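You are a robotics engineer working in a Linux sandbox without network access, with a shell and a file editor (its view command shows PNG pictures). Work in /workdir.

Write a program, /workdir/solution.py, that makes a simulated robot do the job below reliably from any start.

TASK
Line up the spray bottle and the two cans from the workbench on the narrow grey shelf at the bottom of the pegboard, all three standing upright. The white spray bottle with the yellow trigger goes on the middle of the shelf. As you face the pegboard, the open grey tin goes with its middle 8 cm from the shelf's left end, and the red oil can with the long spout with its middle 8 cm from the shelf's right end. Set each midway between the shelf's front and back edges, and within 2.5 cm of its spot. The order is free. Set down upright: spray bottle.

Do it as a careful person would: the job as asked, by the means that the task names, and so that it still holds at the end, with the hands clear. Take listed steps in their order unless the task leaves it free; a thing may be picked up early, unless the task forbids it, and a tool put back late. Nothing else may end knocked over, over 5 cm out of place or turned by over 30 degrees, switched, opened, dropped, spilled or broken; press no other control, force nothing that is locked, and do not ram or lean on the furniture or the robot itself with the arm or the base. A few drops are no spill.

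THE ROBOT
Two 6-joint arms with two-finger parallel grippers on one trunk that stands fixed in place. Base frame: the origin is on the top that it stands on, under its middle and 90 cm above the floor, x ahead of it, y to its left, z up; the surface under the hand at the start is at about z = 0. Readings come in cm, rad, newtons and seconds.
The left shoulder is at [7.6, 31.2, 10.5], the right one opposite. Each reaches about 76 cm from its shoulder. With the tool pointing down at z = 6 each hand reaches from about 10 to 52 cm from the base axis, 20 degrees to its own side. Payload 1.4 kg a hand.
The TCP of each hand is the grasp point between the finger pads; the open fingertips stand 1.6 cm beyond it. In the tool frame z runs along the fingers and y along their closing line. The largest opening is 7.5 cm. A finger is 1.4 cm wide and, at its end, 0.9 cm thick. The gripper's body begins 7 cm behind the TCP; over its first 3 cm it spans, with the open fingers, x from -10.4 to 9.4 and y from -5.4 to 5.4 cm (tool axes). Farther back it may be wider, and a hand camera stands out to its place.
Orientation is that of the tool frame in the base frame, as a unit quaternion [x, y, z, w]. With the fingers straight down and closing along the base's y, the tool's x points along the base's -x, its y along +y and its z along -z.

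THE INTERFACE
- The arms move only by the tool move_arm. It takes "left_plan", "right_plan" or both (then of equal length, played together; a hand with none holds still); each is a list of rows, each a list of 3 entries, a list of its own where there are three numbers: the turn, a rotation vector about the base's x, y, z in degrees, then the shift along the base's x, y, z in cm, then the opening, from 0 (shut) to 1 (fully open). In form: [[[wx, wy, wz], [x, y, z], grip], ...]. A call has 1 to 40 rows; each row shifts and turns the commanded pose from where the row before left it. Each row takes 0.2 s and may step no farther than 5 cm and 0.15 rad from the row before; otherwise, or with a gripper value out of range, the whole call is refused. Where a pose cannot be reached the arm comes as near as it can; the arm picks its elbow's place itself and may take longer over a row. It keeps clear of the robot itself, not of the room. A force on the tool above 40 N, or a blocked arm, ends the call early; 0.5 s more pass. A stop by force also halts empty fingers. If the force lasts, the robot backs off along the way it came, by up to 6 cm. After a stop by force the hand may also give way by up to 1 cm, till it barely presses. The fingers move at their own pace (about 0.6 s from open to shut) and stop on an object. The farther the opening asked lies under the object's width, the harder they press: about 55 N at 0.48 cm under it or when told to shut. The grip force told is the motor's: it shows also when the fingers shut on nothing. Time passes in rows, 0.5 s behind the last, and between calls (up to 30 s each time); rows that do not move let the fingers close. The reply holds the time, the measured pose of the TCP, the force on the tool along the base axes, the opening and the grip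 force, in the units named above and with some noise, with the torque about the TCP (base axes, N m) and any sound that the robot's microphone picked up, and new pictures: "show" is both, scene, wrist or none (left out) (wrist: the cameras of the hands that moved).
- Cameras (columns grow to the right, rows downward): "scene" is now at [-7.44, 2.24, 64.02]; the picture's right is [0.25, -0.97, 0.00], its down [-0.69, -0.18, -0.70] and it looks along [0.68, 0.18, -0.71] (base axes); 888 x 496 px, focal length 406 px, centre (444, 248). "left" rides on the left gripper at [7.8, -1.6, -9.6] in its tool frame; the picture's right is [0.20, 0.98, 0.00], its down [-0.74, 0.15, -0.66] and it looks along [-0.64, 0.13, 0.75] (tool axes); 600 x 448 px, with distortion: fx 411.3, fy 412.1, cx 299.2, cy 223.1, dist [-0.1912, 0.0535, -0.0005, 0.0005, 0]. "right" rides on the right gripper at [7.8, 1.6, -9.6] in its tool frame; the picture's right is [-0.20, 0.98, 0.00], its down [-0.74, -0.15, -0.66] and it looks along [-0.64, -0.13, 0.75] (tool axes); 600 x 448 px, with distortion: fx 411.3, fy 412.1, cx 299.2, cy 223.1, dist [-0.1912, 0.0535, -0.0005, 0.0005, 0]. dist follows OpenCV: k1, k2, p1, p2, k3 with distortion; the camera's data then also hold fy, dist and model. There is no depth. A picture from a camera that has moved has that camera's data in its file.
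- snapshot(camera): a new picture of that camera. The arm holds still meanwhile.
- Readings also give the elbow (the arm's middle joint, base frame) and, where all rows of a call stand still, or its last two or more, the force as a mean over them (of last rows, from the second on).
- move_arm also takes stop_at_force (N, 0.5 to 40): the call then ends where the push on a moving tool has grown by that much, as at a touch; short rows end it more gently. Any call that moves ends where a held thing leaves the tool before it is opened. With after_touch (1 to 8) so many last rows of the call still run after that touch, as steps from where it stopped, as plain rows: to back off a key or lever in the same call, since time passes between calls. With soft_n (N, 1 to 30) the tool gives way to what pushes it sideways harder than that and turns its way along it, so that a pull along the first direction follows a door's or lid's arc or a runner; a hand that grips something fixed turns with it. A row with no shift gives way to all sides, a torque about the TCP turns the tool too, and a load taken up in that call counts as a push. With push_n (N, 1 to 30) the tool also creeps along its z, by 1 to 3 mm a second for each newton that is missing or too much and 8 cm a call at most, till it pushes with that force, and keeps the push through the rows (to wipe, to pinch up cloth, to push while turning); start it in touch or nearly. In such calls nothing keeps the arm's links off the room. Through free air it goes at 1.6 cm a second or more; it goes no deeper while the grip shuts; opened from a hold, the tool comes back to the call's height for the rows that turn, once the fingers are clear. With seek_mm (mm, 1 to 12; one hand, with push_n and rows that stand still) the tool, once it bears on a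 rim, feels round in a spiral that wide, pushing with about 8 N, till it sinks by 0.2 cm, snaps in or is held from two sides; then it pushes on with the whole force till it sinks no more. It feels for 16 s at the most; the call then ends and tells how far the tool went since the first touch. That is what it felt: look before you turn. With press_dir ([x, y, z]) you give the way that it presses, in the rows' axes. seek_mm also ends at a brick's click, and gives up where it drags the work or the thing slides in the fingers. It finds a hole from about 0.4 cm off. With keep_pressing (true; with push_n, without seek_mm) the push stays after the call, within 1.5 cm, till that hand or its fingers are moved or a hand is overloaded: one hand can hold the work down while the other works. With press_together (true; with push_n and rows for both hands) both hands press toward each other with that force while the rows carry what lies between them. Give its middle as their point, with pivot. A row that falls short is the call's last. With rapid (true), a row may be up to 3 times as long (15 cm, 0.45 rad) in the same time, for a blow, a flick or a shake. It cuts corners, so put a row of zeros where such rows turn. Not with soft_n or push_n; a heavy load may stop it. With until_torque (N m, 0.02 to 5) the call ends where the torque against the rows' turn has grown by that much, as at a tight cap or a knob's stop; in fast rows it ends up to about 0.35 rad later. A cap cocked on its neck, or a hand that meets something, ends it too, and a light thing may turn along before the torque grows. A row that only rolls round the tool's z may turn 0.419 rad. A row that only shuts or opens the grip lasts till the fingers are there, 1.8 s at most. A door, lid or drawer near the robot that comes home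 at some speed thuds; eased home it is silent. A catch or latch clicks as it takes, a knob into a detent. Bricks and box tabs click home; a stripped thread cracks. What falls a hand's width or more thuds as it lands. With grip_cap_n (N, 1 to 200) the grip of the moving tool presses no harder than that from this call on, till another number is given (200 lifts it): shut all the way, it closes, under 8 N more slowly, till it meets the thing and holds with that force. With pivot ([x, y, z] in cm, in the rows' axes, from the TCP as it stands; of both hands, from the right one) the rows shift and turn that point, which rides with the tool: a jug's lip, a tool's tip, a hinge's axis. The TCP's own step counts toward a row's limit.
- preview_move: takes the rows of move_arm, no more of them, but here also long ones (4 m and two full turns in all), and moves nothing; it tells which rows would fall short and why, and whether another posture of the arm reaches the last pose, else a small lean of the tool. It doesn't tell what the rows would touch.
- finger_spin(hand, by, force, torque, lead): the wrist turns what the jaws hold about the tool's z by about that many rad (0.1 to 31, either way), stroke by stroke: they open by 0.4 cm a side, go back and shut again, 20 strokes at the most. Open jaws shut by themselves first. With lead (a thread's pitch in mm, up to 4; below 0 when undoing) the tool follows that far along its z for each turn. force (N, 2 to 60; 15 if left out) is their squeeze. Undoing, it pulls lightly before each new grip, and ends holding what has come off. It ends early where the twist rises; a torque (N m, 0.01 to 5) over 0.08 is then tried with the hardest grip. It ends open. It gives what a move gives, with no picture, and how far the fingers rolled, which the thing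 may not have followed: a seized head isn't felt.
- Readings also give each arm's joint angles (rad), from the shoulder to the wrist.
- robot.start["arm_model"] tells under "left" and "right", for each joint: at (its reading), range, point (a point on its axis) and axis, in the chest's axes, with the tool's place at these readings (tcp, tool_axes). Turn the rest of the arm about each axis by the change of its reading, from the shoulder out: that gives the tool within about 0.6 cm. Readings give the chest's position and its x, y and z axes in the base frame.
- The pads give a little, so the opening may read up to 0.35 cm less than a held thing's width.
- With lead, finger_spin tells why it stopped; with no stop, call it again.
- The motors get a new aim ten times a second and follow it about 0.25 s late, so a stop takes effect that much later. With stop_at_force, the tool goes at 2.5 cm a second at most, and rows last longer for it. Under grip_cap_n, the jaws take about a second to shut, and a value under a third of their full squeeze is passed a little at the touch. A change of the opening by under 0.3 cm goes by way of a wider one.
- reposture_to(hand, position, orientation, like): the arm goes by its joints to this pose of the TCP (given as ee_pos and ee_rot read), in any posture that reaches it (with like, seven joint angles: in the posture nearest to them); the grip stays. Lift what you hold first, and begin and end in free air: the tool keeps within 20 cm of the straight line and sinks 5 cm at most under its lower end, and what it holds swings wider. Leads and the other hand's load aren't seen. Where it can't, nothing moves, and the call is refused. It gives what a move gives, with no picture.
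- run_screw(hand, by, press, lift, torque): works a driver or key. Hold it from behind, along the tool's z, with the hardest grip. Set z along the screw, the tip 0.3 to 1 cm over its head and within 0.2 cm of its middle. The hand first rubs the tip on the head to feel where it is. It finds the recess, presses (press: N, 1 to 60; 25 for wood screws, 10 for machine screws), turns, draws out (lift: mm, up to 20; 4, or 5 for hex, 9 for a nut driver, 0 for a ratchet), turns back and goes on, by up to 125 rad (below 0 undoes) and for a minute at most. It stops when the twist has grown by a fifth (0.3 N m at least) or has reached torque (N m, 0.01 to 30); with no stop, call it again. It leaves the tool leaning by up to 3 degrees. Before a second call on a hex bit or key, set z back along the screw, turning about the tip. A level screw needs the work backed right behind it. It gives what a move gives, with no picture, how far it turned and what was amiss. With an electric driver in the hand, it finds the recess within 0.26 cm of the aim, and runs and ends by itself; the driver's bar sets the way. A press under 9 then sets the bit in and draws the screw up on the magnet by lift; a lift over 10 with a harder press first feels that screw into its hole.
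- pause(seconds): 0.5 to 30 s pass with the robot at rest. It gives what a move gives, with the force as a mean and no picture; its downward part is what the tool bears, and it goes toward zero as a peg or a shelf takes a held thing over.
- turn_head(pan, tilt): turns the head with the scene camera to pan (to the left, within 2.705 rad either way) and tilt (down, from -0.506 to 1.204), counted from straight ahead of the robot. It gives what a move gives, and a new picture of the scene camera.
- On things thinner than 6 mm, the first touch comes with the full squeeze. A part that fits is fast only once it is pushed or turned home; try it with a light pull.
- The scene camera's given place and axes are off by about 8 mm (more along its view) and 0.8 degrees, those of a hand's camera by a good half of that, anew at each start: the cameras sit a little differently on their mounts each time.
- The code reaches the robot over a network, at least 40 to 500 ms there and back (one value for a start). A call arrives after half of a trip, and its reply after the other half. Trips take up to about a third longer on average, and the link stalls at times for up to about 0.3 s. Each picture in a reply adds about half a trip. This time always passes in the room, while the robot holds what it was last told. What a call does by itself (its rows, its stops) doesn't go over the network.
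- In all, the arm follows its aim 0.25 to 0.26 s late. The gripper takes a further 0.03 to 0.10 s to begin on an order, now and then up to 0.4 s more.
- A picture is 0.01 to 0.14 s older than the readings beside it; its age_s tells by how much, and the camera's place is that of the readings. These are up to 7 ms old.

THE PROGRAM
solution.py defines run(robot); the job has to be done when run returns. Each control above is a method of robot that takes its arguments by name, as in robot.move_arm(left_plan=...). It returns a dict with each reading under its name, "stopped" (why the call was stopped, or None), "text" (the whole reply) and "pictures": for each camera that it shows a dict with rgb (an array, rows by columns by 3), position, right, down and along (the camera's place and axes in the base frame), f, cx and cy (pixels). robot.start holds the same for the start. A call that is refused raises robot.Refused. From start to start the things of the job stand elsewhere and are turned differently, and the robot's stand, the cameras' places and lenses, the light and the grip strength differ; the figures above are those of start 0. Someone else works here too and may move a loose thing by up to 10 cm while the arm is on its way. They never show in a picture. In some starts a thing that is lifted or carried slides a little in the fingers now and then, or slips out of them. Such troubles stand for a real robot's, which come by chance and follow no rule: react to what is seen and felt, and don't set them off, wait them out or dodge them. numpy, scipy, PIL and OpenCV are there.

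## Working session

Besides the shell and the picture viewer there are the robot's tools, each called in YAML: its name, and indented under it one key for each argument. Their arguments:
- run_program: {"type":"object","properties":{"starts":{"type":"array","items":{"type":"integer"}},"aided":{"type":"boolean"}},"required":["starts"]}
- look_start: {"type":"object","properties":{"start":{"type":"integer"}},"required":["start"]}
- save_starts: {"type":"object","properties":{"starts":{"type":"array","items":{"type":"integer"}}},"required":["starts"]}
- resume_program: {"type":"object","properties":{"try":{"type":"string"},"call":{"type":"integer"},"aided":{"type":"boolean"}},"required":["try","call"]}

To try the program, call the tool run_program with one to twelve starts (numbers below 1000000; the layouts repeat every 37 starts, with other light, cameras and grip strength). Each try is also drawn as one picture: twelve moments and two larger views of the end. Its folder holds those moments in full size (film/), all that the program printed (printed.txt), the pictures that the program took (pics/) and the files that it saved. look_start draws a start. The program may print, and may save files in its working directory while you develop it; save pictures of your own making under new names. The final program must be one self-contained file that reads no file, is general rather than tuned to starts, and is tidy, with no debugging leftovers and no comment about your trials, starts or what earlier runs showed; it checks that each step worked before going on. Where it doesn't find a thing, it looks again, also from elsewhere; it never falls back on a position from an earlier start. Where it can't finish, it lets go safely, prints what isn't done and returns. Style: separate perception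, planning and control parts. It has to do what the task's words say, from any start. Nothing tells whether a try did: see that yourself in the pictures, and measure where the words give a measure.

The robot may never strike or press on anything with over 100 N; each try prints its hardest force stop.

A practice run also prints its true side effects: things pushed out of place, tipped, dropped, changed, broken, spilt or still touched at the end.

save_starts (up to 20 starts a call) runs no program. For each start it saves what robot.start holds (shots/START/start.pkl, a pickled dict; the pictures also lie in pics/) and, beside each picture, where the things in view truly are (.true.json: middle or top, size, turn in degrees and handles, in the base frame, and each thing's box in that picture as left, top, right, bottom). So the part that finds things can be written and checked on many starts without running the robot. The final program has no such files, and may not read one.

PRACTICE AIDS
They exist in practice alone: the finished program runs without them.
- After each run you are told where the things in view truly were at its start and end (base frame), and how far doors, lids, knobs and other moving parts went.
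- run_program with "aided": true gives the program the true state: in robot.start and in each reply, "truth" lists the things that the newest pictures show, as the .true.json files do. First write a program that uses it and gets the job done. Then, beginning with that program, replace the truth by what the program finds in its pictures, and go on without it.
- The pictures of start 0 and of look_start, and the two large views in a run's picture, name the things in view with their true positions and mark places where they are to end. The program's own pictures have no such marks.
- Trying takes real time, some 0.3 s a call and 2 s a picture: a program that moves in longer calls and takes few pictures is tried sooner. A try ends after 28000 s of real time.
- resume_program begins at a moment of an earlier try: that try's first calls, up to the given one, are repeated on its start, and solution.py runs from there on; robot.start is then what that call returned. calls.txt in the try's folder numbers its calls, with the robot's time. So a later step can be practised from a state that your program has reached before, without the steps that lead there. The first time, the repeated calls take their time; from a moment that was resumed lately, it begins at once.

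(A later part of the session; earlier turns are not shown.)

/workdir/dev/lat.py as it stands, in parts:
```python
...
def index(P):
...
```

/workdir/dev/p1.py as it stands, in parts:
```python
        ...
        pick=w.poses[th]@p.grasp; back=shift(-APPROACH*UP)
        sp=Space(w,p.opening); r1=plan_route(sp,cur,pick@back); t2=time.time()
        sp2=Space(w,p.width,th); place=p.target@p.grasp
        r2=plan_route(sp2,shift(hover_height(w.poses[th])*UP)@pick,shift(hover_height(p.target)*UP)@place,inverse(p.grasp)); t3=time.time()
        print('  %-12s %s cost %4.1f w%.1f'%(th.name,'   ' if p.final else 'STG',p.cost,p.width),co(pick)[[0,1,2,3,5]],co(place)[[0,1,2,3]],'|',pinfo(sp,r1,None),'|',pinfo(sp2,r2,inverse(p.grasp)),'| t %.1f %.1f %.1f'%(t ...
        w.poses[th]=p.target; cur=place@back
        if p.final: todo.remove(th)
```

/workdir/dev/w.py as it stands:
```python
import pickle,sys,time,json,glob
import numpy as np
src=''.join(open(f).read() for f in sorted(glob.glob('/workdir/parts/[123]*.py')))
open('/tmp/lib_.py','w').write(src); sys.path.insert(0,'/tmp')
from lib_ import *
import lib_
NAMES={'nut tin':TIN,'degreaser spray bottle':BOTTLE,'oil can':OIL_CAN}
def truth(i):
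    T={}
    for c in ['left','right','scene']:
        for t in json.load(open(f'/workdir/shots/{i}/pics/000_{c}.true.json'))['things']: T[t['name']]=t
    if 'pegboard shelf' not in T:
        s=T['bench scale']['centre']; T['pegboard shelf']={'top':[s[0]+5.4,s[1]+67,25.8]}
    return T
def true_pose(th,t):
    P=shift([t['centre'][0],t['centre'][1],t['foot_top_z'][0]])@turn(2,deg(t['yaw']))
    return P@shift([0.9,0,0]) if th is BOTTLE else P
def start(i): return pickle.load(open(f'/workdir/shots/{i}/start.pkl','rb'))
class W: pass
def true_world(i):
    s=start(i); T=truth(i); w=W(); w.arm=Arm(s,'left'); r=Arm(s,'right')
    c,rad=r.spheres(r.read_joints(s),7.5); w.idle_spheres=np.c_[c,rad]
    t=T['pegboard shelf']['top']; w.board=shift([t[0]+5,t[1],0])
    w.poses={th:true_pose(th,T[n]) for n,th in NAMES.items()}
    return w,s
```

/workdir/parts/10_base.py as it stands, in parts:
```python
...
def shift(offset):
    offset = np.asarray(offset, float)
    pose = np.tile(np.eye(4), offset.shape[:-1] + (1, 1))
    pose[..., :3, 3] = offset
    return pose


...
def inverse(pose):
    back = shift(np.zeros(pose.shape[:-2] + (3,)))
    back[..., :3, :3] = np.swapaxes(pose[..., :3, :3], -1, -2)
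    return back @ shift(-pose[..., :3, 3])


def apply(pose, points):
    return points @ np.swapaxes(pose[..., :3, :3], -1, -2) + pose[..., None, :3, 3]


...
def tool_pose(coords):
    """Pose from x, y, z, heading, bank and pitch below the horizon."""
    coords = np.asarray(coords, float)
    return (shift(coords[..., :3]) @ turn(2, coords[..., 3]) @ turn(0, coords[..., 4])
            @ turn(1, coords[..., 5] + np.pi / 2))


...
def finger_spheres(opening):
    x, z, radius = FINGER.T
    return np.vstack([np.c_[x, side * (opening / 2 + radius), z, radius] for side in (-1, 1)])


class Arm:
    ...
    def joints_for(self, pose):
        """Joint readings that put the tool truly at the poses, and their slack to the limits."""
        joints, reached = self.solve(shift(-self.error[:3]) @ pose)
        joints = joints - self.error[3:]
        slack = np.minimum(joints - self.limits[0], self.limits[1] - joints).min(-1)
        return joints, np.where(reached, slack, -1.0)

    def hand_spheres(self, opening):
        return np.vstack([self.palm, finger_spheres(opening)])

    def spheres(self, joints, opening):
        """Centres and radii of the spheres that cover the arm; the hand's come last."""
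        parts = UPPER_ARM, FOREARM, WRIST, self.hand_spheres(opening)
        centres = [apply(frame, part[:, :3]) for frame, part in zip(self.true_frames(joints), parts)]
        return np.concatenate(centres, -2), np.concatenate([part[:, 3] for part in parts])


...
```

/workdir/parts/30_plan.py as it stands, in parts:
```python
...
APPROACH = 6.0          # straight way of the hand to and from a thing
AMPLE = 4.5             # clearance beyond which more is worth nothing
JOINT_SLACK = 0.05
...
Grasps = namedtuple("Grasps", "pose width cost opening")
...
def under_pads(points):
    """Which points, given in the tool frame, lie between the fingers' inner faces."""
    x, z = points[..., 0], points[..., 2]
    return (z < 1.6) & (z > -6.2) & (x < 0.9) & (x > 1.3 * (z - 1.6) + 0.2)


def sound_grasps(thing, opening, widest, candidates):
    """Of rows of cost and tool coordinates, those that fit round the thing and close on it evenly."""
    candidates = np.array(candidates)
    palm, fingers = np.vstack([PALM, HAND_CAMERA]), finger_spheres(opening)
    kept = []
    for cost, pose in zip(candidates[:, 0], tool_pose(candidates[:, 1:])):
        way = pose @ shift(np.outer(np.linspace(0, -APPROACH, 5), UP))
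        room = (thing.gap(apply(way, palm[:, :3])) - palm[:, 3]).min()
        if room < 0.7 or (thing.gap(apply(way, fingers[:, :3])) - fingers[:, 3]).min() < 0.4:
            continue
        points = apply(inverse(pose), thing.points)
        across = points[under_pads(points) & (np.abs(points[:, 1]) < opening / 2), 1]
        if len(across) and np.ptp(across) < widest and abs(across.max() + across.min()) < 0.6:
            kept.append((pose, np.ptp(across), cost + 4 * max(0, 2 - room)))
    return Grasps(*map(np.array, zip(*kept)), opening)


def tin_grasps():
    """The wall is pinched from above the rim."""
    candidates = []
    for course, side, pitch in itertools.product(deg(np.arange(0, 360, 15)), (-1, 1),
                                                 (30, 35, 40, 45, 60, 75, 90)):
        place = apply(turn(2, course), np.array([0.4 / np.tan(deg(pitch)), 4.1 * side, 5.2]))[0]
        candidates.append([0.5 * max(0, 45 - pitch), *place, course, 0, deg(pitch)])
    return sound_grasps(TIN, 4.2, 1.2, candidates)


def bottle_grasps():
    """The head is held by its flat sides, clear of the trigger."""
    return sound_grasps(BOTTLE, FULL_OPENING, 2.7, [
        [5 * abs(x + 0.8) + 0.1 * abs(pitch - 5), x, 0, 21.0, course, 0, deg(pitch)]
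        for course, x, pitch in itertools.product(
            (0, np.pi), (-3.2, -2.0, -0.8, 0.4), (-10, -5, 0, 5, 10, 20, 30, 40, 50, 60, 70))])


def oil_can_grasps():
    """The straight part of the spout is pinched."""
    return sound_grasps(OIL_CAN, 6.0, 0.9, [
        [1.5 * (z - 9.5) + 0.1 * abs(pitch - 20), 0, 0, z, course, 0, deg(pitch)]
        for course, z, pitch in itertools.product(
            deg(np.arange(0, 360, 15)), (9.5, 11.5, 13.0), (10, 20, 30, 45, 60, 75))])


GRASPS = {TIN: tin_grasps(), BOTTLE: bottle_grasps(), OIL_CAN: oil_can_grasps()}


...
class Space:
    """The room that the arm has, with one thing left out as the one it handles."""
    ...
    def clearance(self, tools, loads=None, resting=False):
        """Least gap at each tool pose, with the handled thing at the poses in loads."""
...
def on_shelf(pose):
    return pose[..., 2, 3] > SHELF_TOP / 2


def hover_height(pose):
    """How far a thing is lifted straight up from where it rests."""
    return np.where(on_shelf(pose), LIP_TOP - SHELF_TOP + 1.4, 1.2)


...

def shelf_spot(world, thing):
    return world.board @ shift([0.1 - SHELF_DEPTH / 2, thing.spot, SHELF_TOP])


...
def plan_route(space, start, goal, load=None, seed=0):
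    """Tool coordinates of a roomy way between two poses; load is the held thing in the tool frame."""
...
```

```bash
cd /workdir; python3 - <<'E'
s=open('parts/30_plan.py').read()
old=s[s.index("def sound_grasps("):s.index("def tin_grasps(")]
new='''def room_around(thing, tools, spheres):
    """Least gap between a thing and a set of the hand's spheres, at tool poses in the thing's frame."""
    return (thing.gap(apply(tools, spheres[:, :3])) - spheres[:, 3]).min(-1)


def sound_grasps(thing, opening, widest, candidates):
    """Of rows of cost and tool coordinates, those that fit round the thing and close on it evenly."""
    candidates = np.array(candidates)
    poses = tool_pose(candidates[:, 1:])
    room = room_around(thing, poses, np.vstack([PALM, HAND_CAMERA]))
    fits = (room > 0.7) & (room_around(thing, poses, finger_spheres(opening)) > 0.5)
    kept = []
    for pose, cost in zip(poses[fits], (candidates[:, 0] + 6 * np.maximum(0, 2 - room))[fits]):
        points = apply(inverse(pose), thing.points)
        across = points[under_pads(points) & (np.abs(points[:, 1]) < opening / 2), 1]
        if len(across) and np.ptp(across) < widest and abs(across.max() + across.min()) < 0.6:
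            kept.append((pose, np.ptp(across), cost))
    return Grasps(*map(np.array, zip(*kept)), opening)


'''
s=s.replace(old,new)
old=s[s.index("def bottle_grasps("):s.index("GRASPS = {")]
new='''def bottle_grasps():
    """The head is held by its flat sides or, under the shelf, by its collar; both clear the trigger."""
    places = [(16, -3.2, 20.8), (6, -2.0, 20.9), (0, -0.8, 21.0), (6, 0.4, 21.0), (12, -0.6, 17.1)]
    return sound_grasps(BOTTLE, FULL_OPENING, 3.3, [
        [cost + 0.1 * abs(pitch - 5), x, 0, z, course, 0, deg(pitch)]
        for course, (cost, x, z), pitch in itertools.product(
            (0, np.pi), places, (-10, -5, 0, 5, 10, 20, 30, 40, 50, 60))])


def oil_can_grasps():
    """The straight part of the spout is pinched."""
    return sound_grasps(OIL_CAN, FULL_OPENING, 0.9, [
        [2 * (z - 9.5) + 0.1 * abs(pitch - 20), 0, 0, z, course, 0, deg(pitch)]
        for course, z, pitch in itertools.product(
            deg(np.arange(0, 360, 15)), (9.5, 10.5, 11.5), (10, 15, 20, 30, 45))])


'''
s=s.replace(old,new)
old=s[s.index("def hover_height("):s.index("def shelf_spot(")]
new='''def raised(rests):
    """Where a thing is carried just above its resting pose."""
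    return shift(np.where(on_shelf(rests), LIP_TOP - SHELF_TOP + 1.3, 1.2)[..., None] * UP) @ rests


def standing_off(world, rests):
    """Where the free carrying of a thing begins or ends."""
    return shift(-2.5 * on_shelf(rests)[..., None] * world.board[:3, 0]) @ raised(rests)


def crowding(gap):
    return (AMPLE / np.clip(gap, 0.1, AMPLE)) ** 2


def best_entries(space, rests, tools):
    """The poses from which the open hand best comes straight to the tool poses, and their costs."""
    entries = np.stack([tools @ shift(-APPROACH * UP), shift(0.8 * APPROACH * UP) @ tools])
    hand, costs = space.arm.hand_spheres(space.opening), []
    for entry, surcharge in zip(entries, (0, 6)):
        gap = space.clearance(entry)
        left = gap > 0.8
        way = inverse(rests[left]) @ np.linspace(tools[left], entry[left], 5)
        gap[left] *= room_around(space.handled, way, hand).min(0) > 0.4
        costs.append(np.where(gap > 0.8, 0.5 * crowding(gap) + surcharge, np.inf))
    return entries[np.argmin(costs, axis=0), np.arange(len(tools))], np.min(costs, axis=0)


def access_cost(world, thing, rests, grasps):
    """Cost of taking or leaving the thing at each resting pose with each grasp."""
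    space = Space(world, GRASPS[thing].opening, thing)
    shape = len(rests), len(grasps)
    rests, grasps = np.repeat(rests, shape[1], axis=0), np.tile(grasps, (shape[0], 1, 1))
    tools, lifted = rests @ grasps, raised(rests)
    joints, slack = world.arm.joints_for(np.stack([tools, lifted @ grasps]))
    slack = slack.min(0)
    cost = 40 * np.maximum(0, 0.3 - slack) + 8 * (joints[0, :, 4:] ** 2).sum(-1)
    gap = np.where(slack > JOINT_SLACK + 0.04, AMPLE, 0.0)
    left = gap > 0.8
    gap[left] = space.clearance(tools[left])
    left = gap > 0.8
    gap[left] = np.minimum(gap[left], space.clearance((lifted @ grasps)[left], lifted[left], True))
    left = gap > 0.8
    cost[left] += crowding(gap[left]) + best_entries(space, rests[left], tools[left])[1]
    return np.where(left, cost, np.inf).reshape(shape)


'''
s=s.replace(old,new)
open('parts/30_plan.py','w').write(s)
s=open('dev/p1.py').read()
s=s.replace("r1=plan_route(sp,cur,pick@back)","ent=best_entries(Space(w,p.opening,th),w.poses[th][None],pick[None])[0][0]; r1=plan_route(sp,cur,ent)")
s=s.replace("shift(hover_height(w.poses[th])*UP)@pick,shift(hover_height(p.target)*UP)@place","standing_off(w,w.poses[th])@p.grasp,standing_off(w,p.target)@p.grasp")
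s=s.replace("cur=place@back","cur=best_entries(Space(w,p.opening,th),p.target[None],place[None])[0][0]")
open('dev/p1.py','w').write(s)
E
cd dev;  export OMP_NUM_THREADS=1; (python3 p1.py $(seq 0 18) > /tmp/a.txt &  python3 p1.py $(seq 19 36) > /tmp/b.txt; wait); cat /tmp/a.txt /tmp/b.txt | cut -c1-170
```

```text
import 0.997279167175293 {'grey tin': (288, 73), 'spray bottle': (76, 160), 'oil can': (162, 83)}
start 0
  spray bottle     cost 14.0 w2.4 [33.9 23.  21.   5.  -0. ] [47.1 27.  46.8 -0. ] | n6 len 46 gap 5.5/2.7/2.9 | n8 len 46 gap 1.1/1.1/1.2 | t 0.1 0.3 0.7
  grey tin         cost 33.6 w0.8 [47.1 39.3  5.2  6.  30. ] [47.5 47.1 31.  15. ] | n7 len 50 gap 1.1/0.7/0.7 | n9 len 55 gap 1.0/1.0/1.2 | t 0.1 0.4 0.6
   STUCK ['oil can']
start 1
  grey tin         cost 15.4 w0.5 [43.6 33.3  5.2 13.  35. ] [47.4 52.1 31.  15. ] | n7 len 30 gap 5.3/1.1/1.1 | n10 len 54 gap 1.1/1.1/1.2 | t 0.1 0.3 0.7
  spray bottle     cost 16.3 w2.4 [32.  17.1 21.  -0.  -0. ] [47.1 32.  46.8 -0. ] | n10 len 55 gap 1.2/1.2/2.9 | n8 len 46 gap 1.1/1.1/1.2 | t 0.0 0.5 0.7
   STUCK ['oil can']
start 2
  grey tin         cost 13.3 w0.5 [41.1 35.5  5.2  9.  35. ] [52.4 47.1 31.  15. ] | n5 len 23 gap 2.7/1.1/1.1 | n8 len 45 gap 1.1/1.1/1.2 | t 0.1 0.3 0.6
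  spray bottle     cost 17.1 w2.4 [30.3 19.8 21.  -0.  -0. ] [52.1 27.  46.8 -0. ] | n9 len 50 gap 1.1/1.1/2.9 | n9 len 44 gap 1.1/1.1/1.2 | t 0.0 0.5 0.7
   STUCK ['oil can']
start 3
  spray bottle     cost 49.4 w2.4 [22.7 15.9 21.  -0.  10. ] [ 47.1  22.2  46.8 -15. ] | n7 len 46 gap 5.5/3.5/3.7 | n8 len 44 gap 1.1/1.1/1.2 | t 0.1 0.3 0.9
  grey tin         cost 73.6 w0.7 [45.2 26.2  5.2 58.  30. ] [48.6 42.1 31.  -0. ] | n8 len 62 gap 1.1/0.7/0.8 | n10 len 60 gap 0.9/0.9/1.2 | t 0.1 0.6 0.7
   STUCK ['oil can']
start 4
  spray bottle     cost 12.1 w2.4 [40.3 18.2 21.  -0.  -0. ] [52.1 27.  46.8 -0. ] | n7 len 37 gap 2.5/2.5/2.9 | n8 len 45 gap 1.1/1.1/1.2 | t 0.1 0.3 0.6
  grey tin         cost 13.3 w0.5 [38.2 33.2  5.2  7.  35. ] [52.4 47.1 31.  15. ] | n7 len 45 gap 1.1/1.1/1.1 | n9 len 45 gap 1.1/1.1/1.2 | t 0.1 0.4 0.7
   STUCK ['oil can']
start 5
  grey tin         cost 13.3 w0.5 [35.9 32.9  5.2 10.  35. ] [52.4 42.1 31.  15. ] | n6 len 22 gap 2.5/1.1/1.1 | n9 len 44 gap 1.1/1.1/1.2 | t 0.1 0.3 0.5
  spray bottle     cost 34.7 w3.2 [ 50.8  12.5  17.1  -0.  -10. ] [52.3 22.  42.9 -0. ] | n8 len 53 gap 1.2/1.2/3.6 | n11 len 52 gap 1.1/1.1/1.2 | t 0.0 0.4 1.2
   STUCK ['oil can']
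start 6
  grey tin         cost 13.9 w0.5 [37.9 41.3  5.2 17.  35. ] [47.4 52.1 31.  15. ] | n6 len 25 gap 5.5/1.1/1.1 | n8 len 44 gap 1.1/1.1/1.2 | t 0.1 0.4 0.6
  spray bottle STG cost 38.7 w2.4 [21.7 18.  21.  -0.  50. ] [ 31.   16.4  21.  -30. ] | n8 len 49 gap 1.1/1.1/3.4 | n2 len 13 gap 1.1/1.1/1.1 | t 1.4 0.4 0.0
  spray bottle     cost 10.3 w2.4 [ 30.   17.   20.9 -30.    5. ] [45.9 32.  46.7 -0. ] | n2 len 15 gap 3.3/2.8/3.2 | n9 len 48 gap 1.1/1.1/1.2 | t 0.1 0.1 0.8
   STUCK ['oil can']
start 7
  spray bottle     cost 17.1 w2.4 [30.8 21.  21.   1.  -0. ] [52.1 37.  46.8 -0. ] | n8 len 43 gap 0.9/0.9/2.9 | n8 len 48 gap 1.1/1.1/1.2 | t 0.1 0.4 0.7
  grey tin         cost 28.4 w0.8 [29.2 48.5  5.2 38.  30. ] [51.4 56.9 31.  30. ] | n7 len 50 gap 1.1/0.8/0.8 | n8 len 46 gap 1.1/1.1/1.2 | t 0.1 0.4 0.6
   STUCK ['oil can']
start 8
  grey tin         cost 13.2 w0.5 [35.9 32.7  5.2  3.  35. ] [47.4 42.1 31.  15. ] | n7 len 28 gap 5.5/1.1/1.1 | n9 len 46 gap 1.1/1.1/1.2 | t 0.1 0.4 0.6
  spray bottle     cost 15.1 w2.4 [36.3 15.5 21.  -0.  -0. ] [47.1 22.  46.8 -0. ] | n8 len 46 gap 1.1/1.1/2.9 | n9 len 44 gap 1.1/1.1/1.2 | t 0.1 0.5 0.7
   STUCK ['oil can']
start 9
  spray bottle     cost 14.4 w2.4 [36.3 17.2 21.  -0.  -0. ] [47.1 22.  46.8 -0. ] | n7 len 47 gap 5.5/2.8/2.9 | n10 len 44 gap 1.1/1.1/1.2 | t 0.1 0.2 0.7
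  grey tin         cost 20.1 w0.5 [ 30.9  33.6   5.2 -23.   35. ] [47.4 42.1 31.  15. ] | n7 len 48 gap 1.1/1.1/1.1 | n9 len 46 gap 1.1/1.1/1.2 | t 0.1 0.4 0.6
   STUCK ['oil can']
start 10
  grey tin         cost 13.7 w0.5 [36.8 34.9  5.2  2.  35. ] [47.4 47.1 31.  15. ] | n6 len 26 gap 5.5/1.1/1.1 | n8 len 46 gap 1.1/1.1/1.2 | t 0.1 0.3 0.6
  spray bottle     cost 14.8 w2.4 [36.9 14.  21.  -0.  -0. ] [47.1 27.  46.8 -0. ] | n10 len 54 gap 1.2/1.1/2.9 | n8 len 44 gap 1.1/1.1/1.2 | t 0.1 0.5 0.7
   STUCK ['oil can']
start 11
  spray bottle     cost 12.7 w2.4 [37.4 19.1 21.  -0.  -0. ] [52.1 37.  46.8 -0. ] | n6 len 41 gap 2.6/2.5/2.9 | n8 len 47 gap 1.1/1.1/1.2 | t 0.1 0.3 0.7
  grey tin         cost 25.3 w0.8 [45.6 40.   5.2  7.  30. ] [51.4 56.9 31.  30. ] | n8 len 44 gap 1.1/0.7/0.7 | n8 len 50 gap 1.1/1.1/1.2 | t 0.1 0.3 0.7
   STUCK ['oil can']
start 12
  spray bottle     cost 10.3 w2.4 [43.7 29.9 20.9 -0.  -0. ] [50.9 37.  46.7 -0. ] | n7 len 46 gap 4.9/2.9/3.2 | n10 len 46 gap 1.1/1.1/1.2 | t 0.1 0.2 0.8
  grey tin         cost 25.1 w0.8 [42.9 45.2  5.2 26.  30. ] [51.5 56.9 31.  30. ] | n7 len 44 gap 1.3/0.8/0.8 | n9 len 45 gap 1.1/1.1/1.2 | t 0.1 0.3 0.6
   STUCK ['oil can']
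start 13
  spray bottle     cost 11.4 w2.4 [39.8 28.8 20.9 -0.  -0. ] [46.  41.5 46.7 15. ] | n6 len 39 gap 4.8/2.8/3.2 | n8 len 51 gap 1.1/1.1/1.2 | t 0.1 0.2 0.9
  grey tin         cost 33.3 w0.8 [21.5 51.7  5.2 24.  30. ] [46.5 61.9 31.  30. ] | n8 len 50 gap 1.3/0.8/0.8 | n8 len 46 gap 1.1/1.1/1.2 | t 0.1 0.4 0.6
   STUCK ['oil can']
start 14
  spray bottle     cost 14.1 w2.4 [34.7 37.7 21.  -0.  10. ] [47.1 41.8 46.8 15. ] | n8 len 43 gap 1.3/1.3/2.9 | n8 len 48 gap 1.1/1.1/1.2 | t 0.1 0.4 0.6
  grey tin         cost 29.2 w0.8 [25.4 52.6  5.2 36.  30. ] [46.5 61.9 31.  30. ] | n7 len 49 gap 1.1/0.7/0.8 | n8 len 45 gap 1.1/1.1/1.2 | t 0.1 0.4 0.5
   STUCK ['oil can']
start 15
  spray bottle     cost 18.9 w2.4 [30.5 34.8 20.9 -1.   5. ] [50.9 37.  46.7 -0. ] | n8 len 41 gap 0.7/0.7/3.6 | n8 len 43 gap 1.1/1.1/1.2 | t 0.1 0.3 0.7
  grey tin         cost 25.1 w0.8 [48.3 42.9  5.2 22.  30. ] [51.4 56.9 31.  30. ] | n6 len 46 gap 1.3/0.7/0.7 | n9 len 50 gap 1.1/1.1/1.2 | t 0.1 0.3 0.6
   STUCK ['oil can']
start 16
  grey tin         cost 13.3 w0.5 [43.9 32.1  5.2  4.  35. ] [52.4 47.1 31.  15. ] | n5 len 23 gap 2.6/1.1/1.1 | n9 len 50 gap 1.1/1.1/1.2 | t 0.1 0.3 0.7
  spray bottle     cost 38.4 w2.4 [25.1 14.1 21.  -0.  -0. ] [52.1 27.  46.8 -0. ] | n8 len 49 gap 1.2/1.2/3.2 | n8 len 48 gap 1.1/1.1/1.2 | t 0.0 0.4 0.7
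   STUCK ['oil can']
start 17
  spray bottle     cost 14.7 w2.4 [36.4 14.9 21.  -0.  -0. ] [47.1 27.  46.8 -0. ] | n7 len 50 gap 5.5/2.9/2.9 | n8 len 44 gap 1.1/1.1/1.2 | t 0.2 0.4 0.7
  grey tin         cost 16.4 w0.5 [33.2 34.4  5.2 -8.  35. ] [47.4 47.1 31.  15. ] | n7 len 46 gap 1.1/1.1/1.1 | n10 len 46 gap 1.1/1.1/1.2 | t 0.1 0.4 0.6
   STUCK ['oil can']
start 18
  spray bottle     cost 11.9 w2.4 [44.  19.  20.9 -0.  -0. ] [50.9 27.  46.7 -0. ] | n7 len 37 gap 2.2/2.2/3.2 | n10 len 47 gap 1.1/1.1/1.2 | t 0.1 0.3 0.9
  grey tin         cost 13.3 w0.5 [35.6 37.   5.2 11.  35. ] [52.4 47.1 31.  15. ] | n7 len 47 gap 1.3/1.1/1.1 | n9 len 44 gap 1.1/1.1/1.2 | t 0.1 0.5 0.8
   STUCK ['oil can']
import 1.0000879764556885 {'grey tin': (288, 73), 'spray bottle': (76, 160), 'oil can': (162, 83)}
start 19
  grey tin         cost 13.4 w0.5 [48.1 30.9  5.2 -7.  35. ] [52.4 42.1 31.  15. ] | n6 len 25 gap 2.7/1.1/1.1 | n9 len 55 gap 1.1/1.1/1.2 | t 0.1 0.4 0.6
  spray bottle     cost 16.0 w2.4 [31.7 20.1 21.  -0.  -0. ] [52.1 22.  46.8 -0. ] | n8 len 46 gap 1.2/1.1/2.9 | n8 len 44 gap 1.1/1.1/1.2 | t 0.0 0.4 0.7
   STUCK ['oil can']
start 20
  spray bottle     cost 13.5 w2.4 [39.9 14.1 21.  -0.  -0. ] [52.1 27.  46.8 -0. ] | n6 len 44 gap 2.5/2.5/2.9 | n8 len 45 gap 1.1/1.1/1.2 | t 0.1 0.3 0.7
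  grey tin         cost 19.2 w0.8 [50.9 30.2  5.2  5.  30. ] [52.5 47.1 31.  15. ] | n7 len 44 gap 1.1/0.8/0.8 | n10 len 53 gap 1.1/1.1/1.2 | t 0.0 0.4 0.7
   STUCK ['oil can']
start 21
  spray bottle     cost 11.9 w2.4 [44.7 30.3 20.9 -0.   5. ] [50.9 37.  46.7 -0. ] | n7 len 45 gap 4.8/2.9/3.2 | n9 len 47 gap 1.1/1.1/1.2 | t 0.1 0.2 0.8
  grey tin         cost 29.7 w0.8 [33.2 40.1  5.2 -0.  30. ] [51.5 56.9 31.  30. ] | n7 len 46 gap 1.3/0.7/0.7 | n8 len 48 gap 1.1/1.1/1.2 | t 0.1 0.4 0.7
   STUCK ['oil can']
start 22
  grey tin         cost 23.1 w0.4 [ 28.1  33.    5.2 -23.   40. ] [47.3 47.1 31.  15. ] | n6 len 22 gap 1.3/1.3/1.6 | n9 len 48 gap 1.1/1.1/1.2 | t 0.1 0.4 0.6
  spray bottle     cost 23.4 w2.4 [ 42.1  14.3  20.9  -0.  -10. ] [45.9 27.  46.7 -0. ] | n9 len 54 gap 1.4/1.4/3.3 | n9 len 50 gap 1.1/1.1/1.2 | t 0.0 0.5 0.9
   STUCK ['oil can']
start 23
  grey tin         cost 26.3 w0.8 [36.9 36.2  5.2  8.  30. ] [51.4 56.9 31.  30. ] | n5 len 24 gap 3.1/0.8/0.8 | n9 len 49 gap 1.1/1.1/1.2 | t 0.1 0.3 0.5
  spray bottle STG cost 30.8 w2.4 [42.9 19.9 20.9 -0.  50. ] [38.2 29.  20.9 -0. ] | n7 len 43 gap -0.1/-0.1/3.2 | n2 len 10 gap 1.1/1.1/1.1 | t 1.3 0.4 0.0
  spray bottle     cost  9.5 w2.4 [39.4 29.  21.  -0.  -0. ] [52.1 37.  46.8 -0. ] | n6 len 22 gap 3.2/2.7/2.9 | n8 len 44 gap 1.1/1.1/1.2 | t 0.0 0.2 0.7
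   STUCK ['oil can']
start 24
  spray bottle     cost 12.9 w2.4 [38.5 17.  21.  -0.  -0. ] [52.1 27.  46.8 -0. ] | n6 len 40 gap 2.9/2.5/2.9 | n8 len 46 gap 1.1/1.1/1.2 | t 0.1 0.3 0.7
  grey tin         cost 13.4 w0.5 [38.8 37.9  5.2  9.  35. ] [52.4 47.1 31.  15. ] | n2 len 43 gap 1.1/1.1/1.1 | n8 len 44 gap 1.1/1.1/1.2 | t 0.1 0.0 0.6
   STUCK ['oil can']
start 25
  grey tin         cost 13.3 w0.5 [39.9 34.1  5.2  7.  35. ] [52.4 47.1 31.  15. ] | n6 len 22 gap 2.9/1.1/1.1 | n9 len 45 gap 1.1/1.1/1.2 | t 0.1 0.5 0.6
  spray bottle     cost 14.9 w2.4 [33.3 17.8 21.  -0.  -0. ] [52.1 27.  46.8 -0. ] | n9 len 51 gap 1.2/1.2/2.9 | n8 len 44 gap 1.1/1.1/1.2 | t 0.1 0.4 0.7
   STUCK ['oil can']
start 26
  spray bottle     cost 12.7 w2.4 [40.4 25.7 20.9 -0.  -0. ] [46.  41.5 46.7 15. ] | n6 len 40 gap 5.3/2.8/3.2 | n10 len 53 gap 1.1/1.1/1.2 | t 0.1 0.2 0.9
  grey tin         cost 25.5 w0.8 [37.1 48.2  5.2 24.  30. ] [46.5 61.9 31.  30. ] | n7 len 46 gap 1.3/0.8/0.8 | n9 len 45 gap 1.1/1.1/1.2 | t 0.1 0.4 0.6
   STUCK ['oil can']
start 27
  spray bottle     cost 13.4 w2.4 [36.3 17.7 21.  -0.  -0. ] [47.1 32.  46.8 -0. ] | n8 len 43 gap 1.3/1.3/2.9 | n8 len 45 gap 1.1/1.1/1.2 | t 0.1 0.4 0.7
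  grey tin         cost 14.0 w0.5 [36.4 39.9  5.2 13.  35. ] [47.4 52.1 31.  15. ] | n8 len 45 gap 1.1/1.1/1.1 | n8 len 45 gap 1.1/1.1/1.2 | t 0.1 0.4 0.7
   STUCK ['oil can']
start 28
  grey tin         cost 25.3 w0.4 [ 29.1  30.6   5.2 -38.   35. ] [47.4 42.1 31.  15. ] | n6 len 30 gap 5.5/1.1/1.1 | n9 len 49 gap 1.1/1.1/1.2 | t 0.1 0.4 0.7
  spray bottle STG cost 51.5 w2.4 [21. 15. 21. -0. 40.] [ 32.   13.8  21.  -30. ] | n6 len 43 gap 1.2/1.2/3.5 | n2 len 15 gap 1.1/1.1/1.1 | t 1.5 0.4 0.0
  spray bottle     cost 10.3 w2.4 [ 30.   15.   20.9 -30.    5. ] [ 46.   22.5  46.7 -15. ] | n2 len 12 gap 2.9/2.7/3.2 | n9 len 42 gap 1.1/1.1/1.2 | t 0.1 0.1 0.8
   STUCK ['oil can']
start 29
  grey tin         cost 13.4 w0.5 [40.7 36.6  5.2 16.  35. ] [52.4 47.1 31.  15. ] | n6 len 24 gap 2.6/1.1/1.1 | n8 len 46 gap 1.1/1.1/1.2 | t 0.1 0.4 0.5
  spray bottle     cost 28.0 w2.4 [46.2  8.7 20.8 -0.  -5. ] [49.7 27.  46.6 -0. ] | n9 len 54 gap 1.2/1.1/3.7 | n10 len 55 gap 1.1/1.1/1.2 | t 0.1 0.4 1.0
   STUCK ['oil can']
start 30
  grey tin         cost 14.2 w0.5 [33.4 40.6  5.2 22.  35. ] [47.4 52.1 31.  15. ] | n6 len 24 gap 5.5/1.1/1.1 | n8 len 44 gap 1.1/1.1/1.2 | t 0.1 0.4 0.6
  spray bottle     cost 19.8 w2.4 [28.6 18.5 21.  -0.  10. ] [47.1 32.  46.8 -0. ] | n9 len 53 gap 1.2/1.1/2.9 | n8 len 46 gap 1.1/1.1/1.2 | t 0.0 0.5 0.8
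   STUCK ['oil can']
start 31
  spray bottle     cost 12.4 w2.4 [36.2 20.7 21.  -0.  -0. ] [52.1 37.  46.8 -0. ] | n7 len 48 gap 1.5/1.5/2.9 | n8 len 47 gap 1.1/1.1/1.2 | t 0.1 0.4 0.8
  grey tin         cost 25.1 w0.8 [33.1 49.8  5.2 36.  30. ] [51.4 56.9 31.  30. ] | n7 len 50 gap 1.1/0.7/0.7 | n9 len 44 gap 1.1/1.1/1.2 | t 0.1 0.4 0.5
   STUCK ['oil can']
start 32
  grey tin         cost 15.2 w0.4 [ 35.4  27.8   5.2 -22.   35. ] [52.4 47.1 31.  15. ] | n6 len 24 gap 2.6/1.1/1.1 | n9 len 50 gap 1.1/1.1/1.2 | t 0.1 0.3 0.6
  spray bottle     cost 23.6 w2.4 [ 47.1   9.2  20.9  -0.  -10. ] [50.9 27.  46.7 -0. ] | n9 len 54 gap 1.2/1.1/3.3 | n9 len 57 gap 1.1/1.1/1.2 | t 0.1 0.4 1.0
   STUCK ['oil can']
start 33
  grey tin         cost 23.0 w0.4 [ 27.5  23.9   5.2 -45.   40. ] [47.3 42.1 31.  15. ] | n6 len 32 gap 5.5/1.5/1.5 | n9 len 53 gap 1.1/1.1/1.2 | t 0.1 0.5 0.6
  spray bottle     cost 34.0 w3.2 [44.8 12.8 17.1 -0.  -5. ] [47.3 22.  42.9 -0. ] | n9 len 53 gap 1.4/1.4/3.6 | n8 len 50 gap 1.1/1.1/1.2 | t 0.0 0.4 0.9
   STUCK ['oil can']
start 34
  spray bottle STG cost 23.2 w2.4 [25.2 35.8 21.  -0.  40. ] [35.9 33.  21.  -0. ] | n9 len 37 gap 1.6/1.6/2.9 | n2 len 11 gap 1.1/1.1/1.1 | t 2.1 0.3 0.0
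  spray bottle     cost 10.7 w2.4 [35.9 33.  21.  -0.  -0. ] [52.1 37.  46.8 -0. ] | n2 len 13 gap 2.9/2.7/2.9 | n8 len 42 gap 1.1/1.1/1.2 | t 0.1 0.1 0.7
   STUCK ['grey tin', 'oil can']
start 35
  spray bottle     cost 16.7 w2.4 [46.3 15.3 20.9 -0.  -5. ] [50.9 27.  46.7 -0. ] | n6 len 39 gap 2.5/2.5/3.2 | n9 len 53 gap 1.1/1.0/1.2 | t 0.1 0.2 1.0
  grey tin         cost 19.2 w0.8 [49.9 30.6  5.2  6.  30. ] [52.5 47.1 31.  15. ] | n7 len 42 gap 1.3/0.7/0.7 | n10 len 56 gap 1.1/1.1/1.2 | t 0.0 0.3 0.5
   STUCK ['oil can']
start 36
  spray bottle     cost 17.0 w2.4 [32.  15.6 21.  -0.  -0. ] [47.1 32.  46.8 -0. ] | n8 len 49 gap 4.8/2.9/2.9 | n8 len 46 gap 1.1/1.1/1.2 | t 0.1 0.3 0.8
  grey tin         cost 19.8 w0.5 [28.9 44.8  5.2  3.  35. ] [47.4 52.1 31.  15. ] | n8 len 48 gap 1.1/1.1/1.1 | n8 len 45 gap 1.1/1.1/1.2 | t 0.1 0.4 0.7
   STUCK ['oil can']
```

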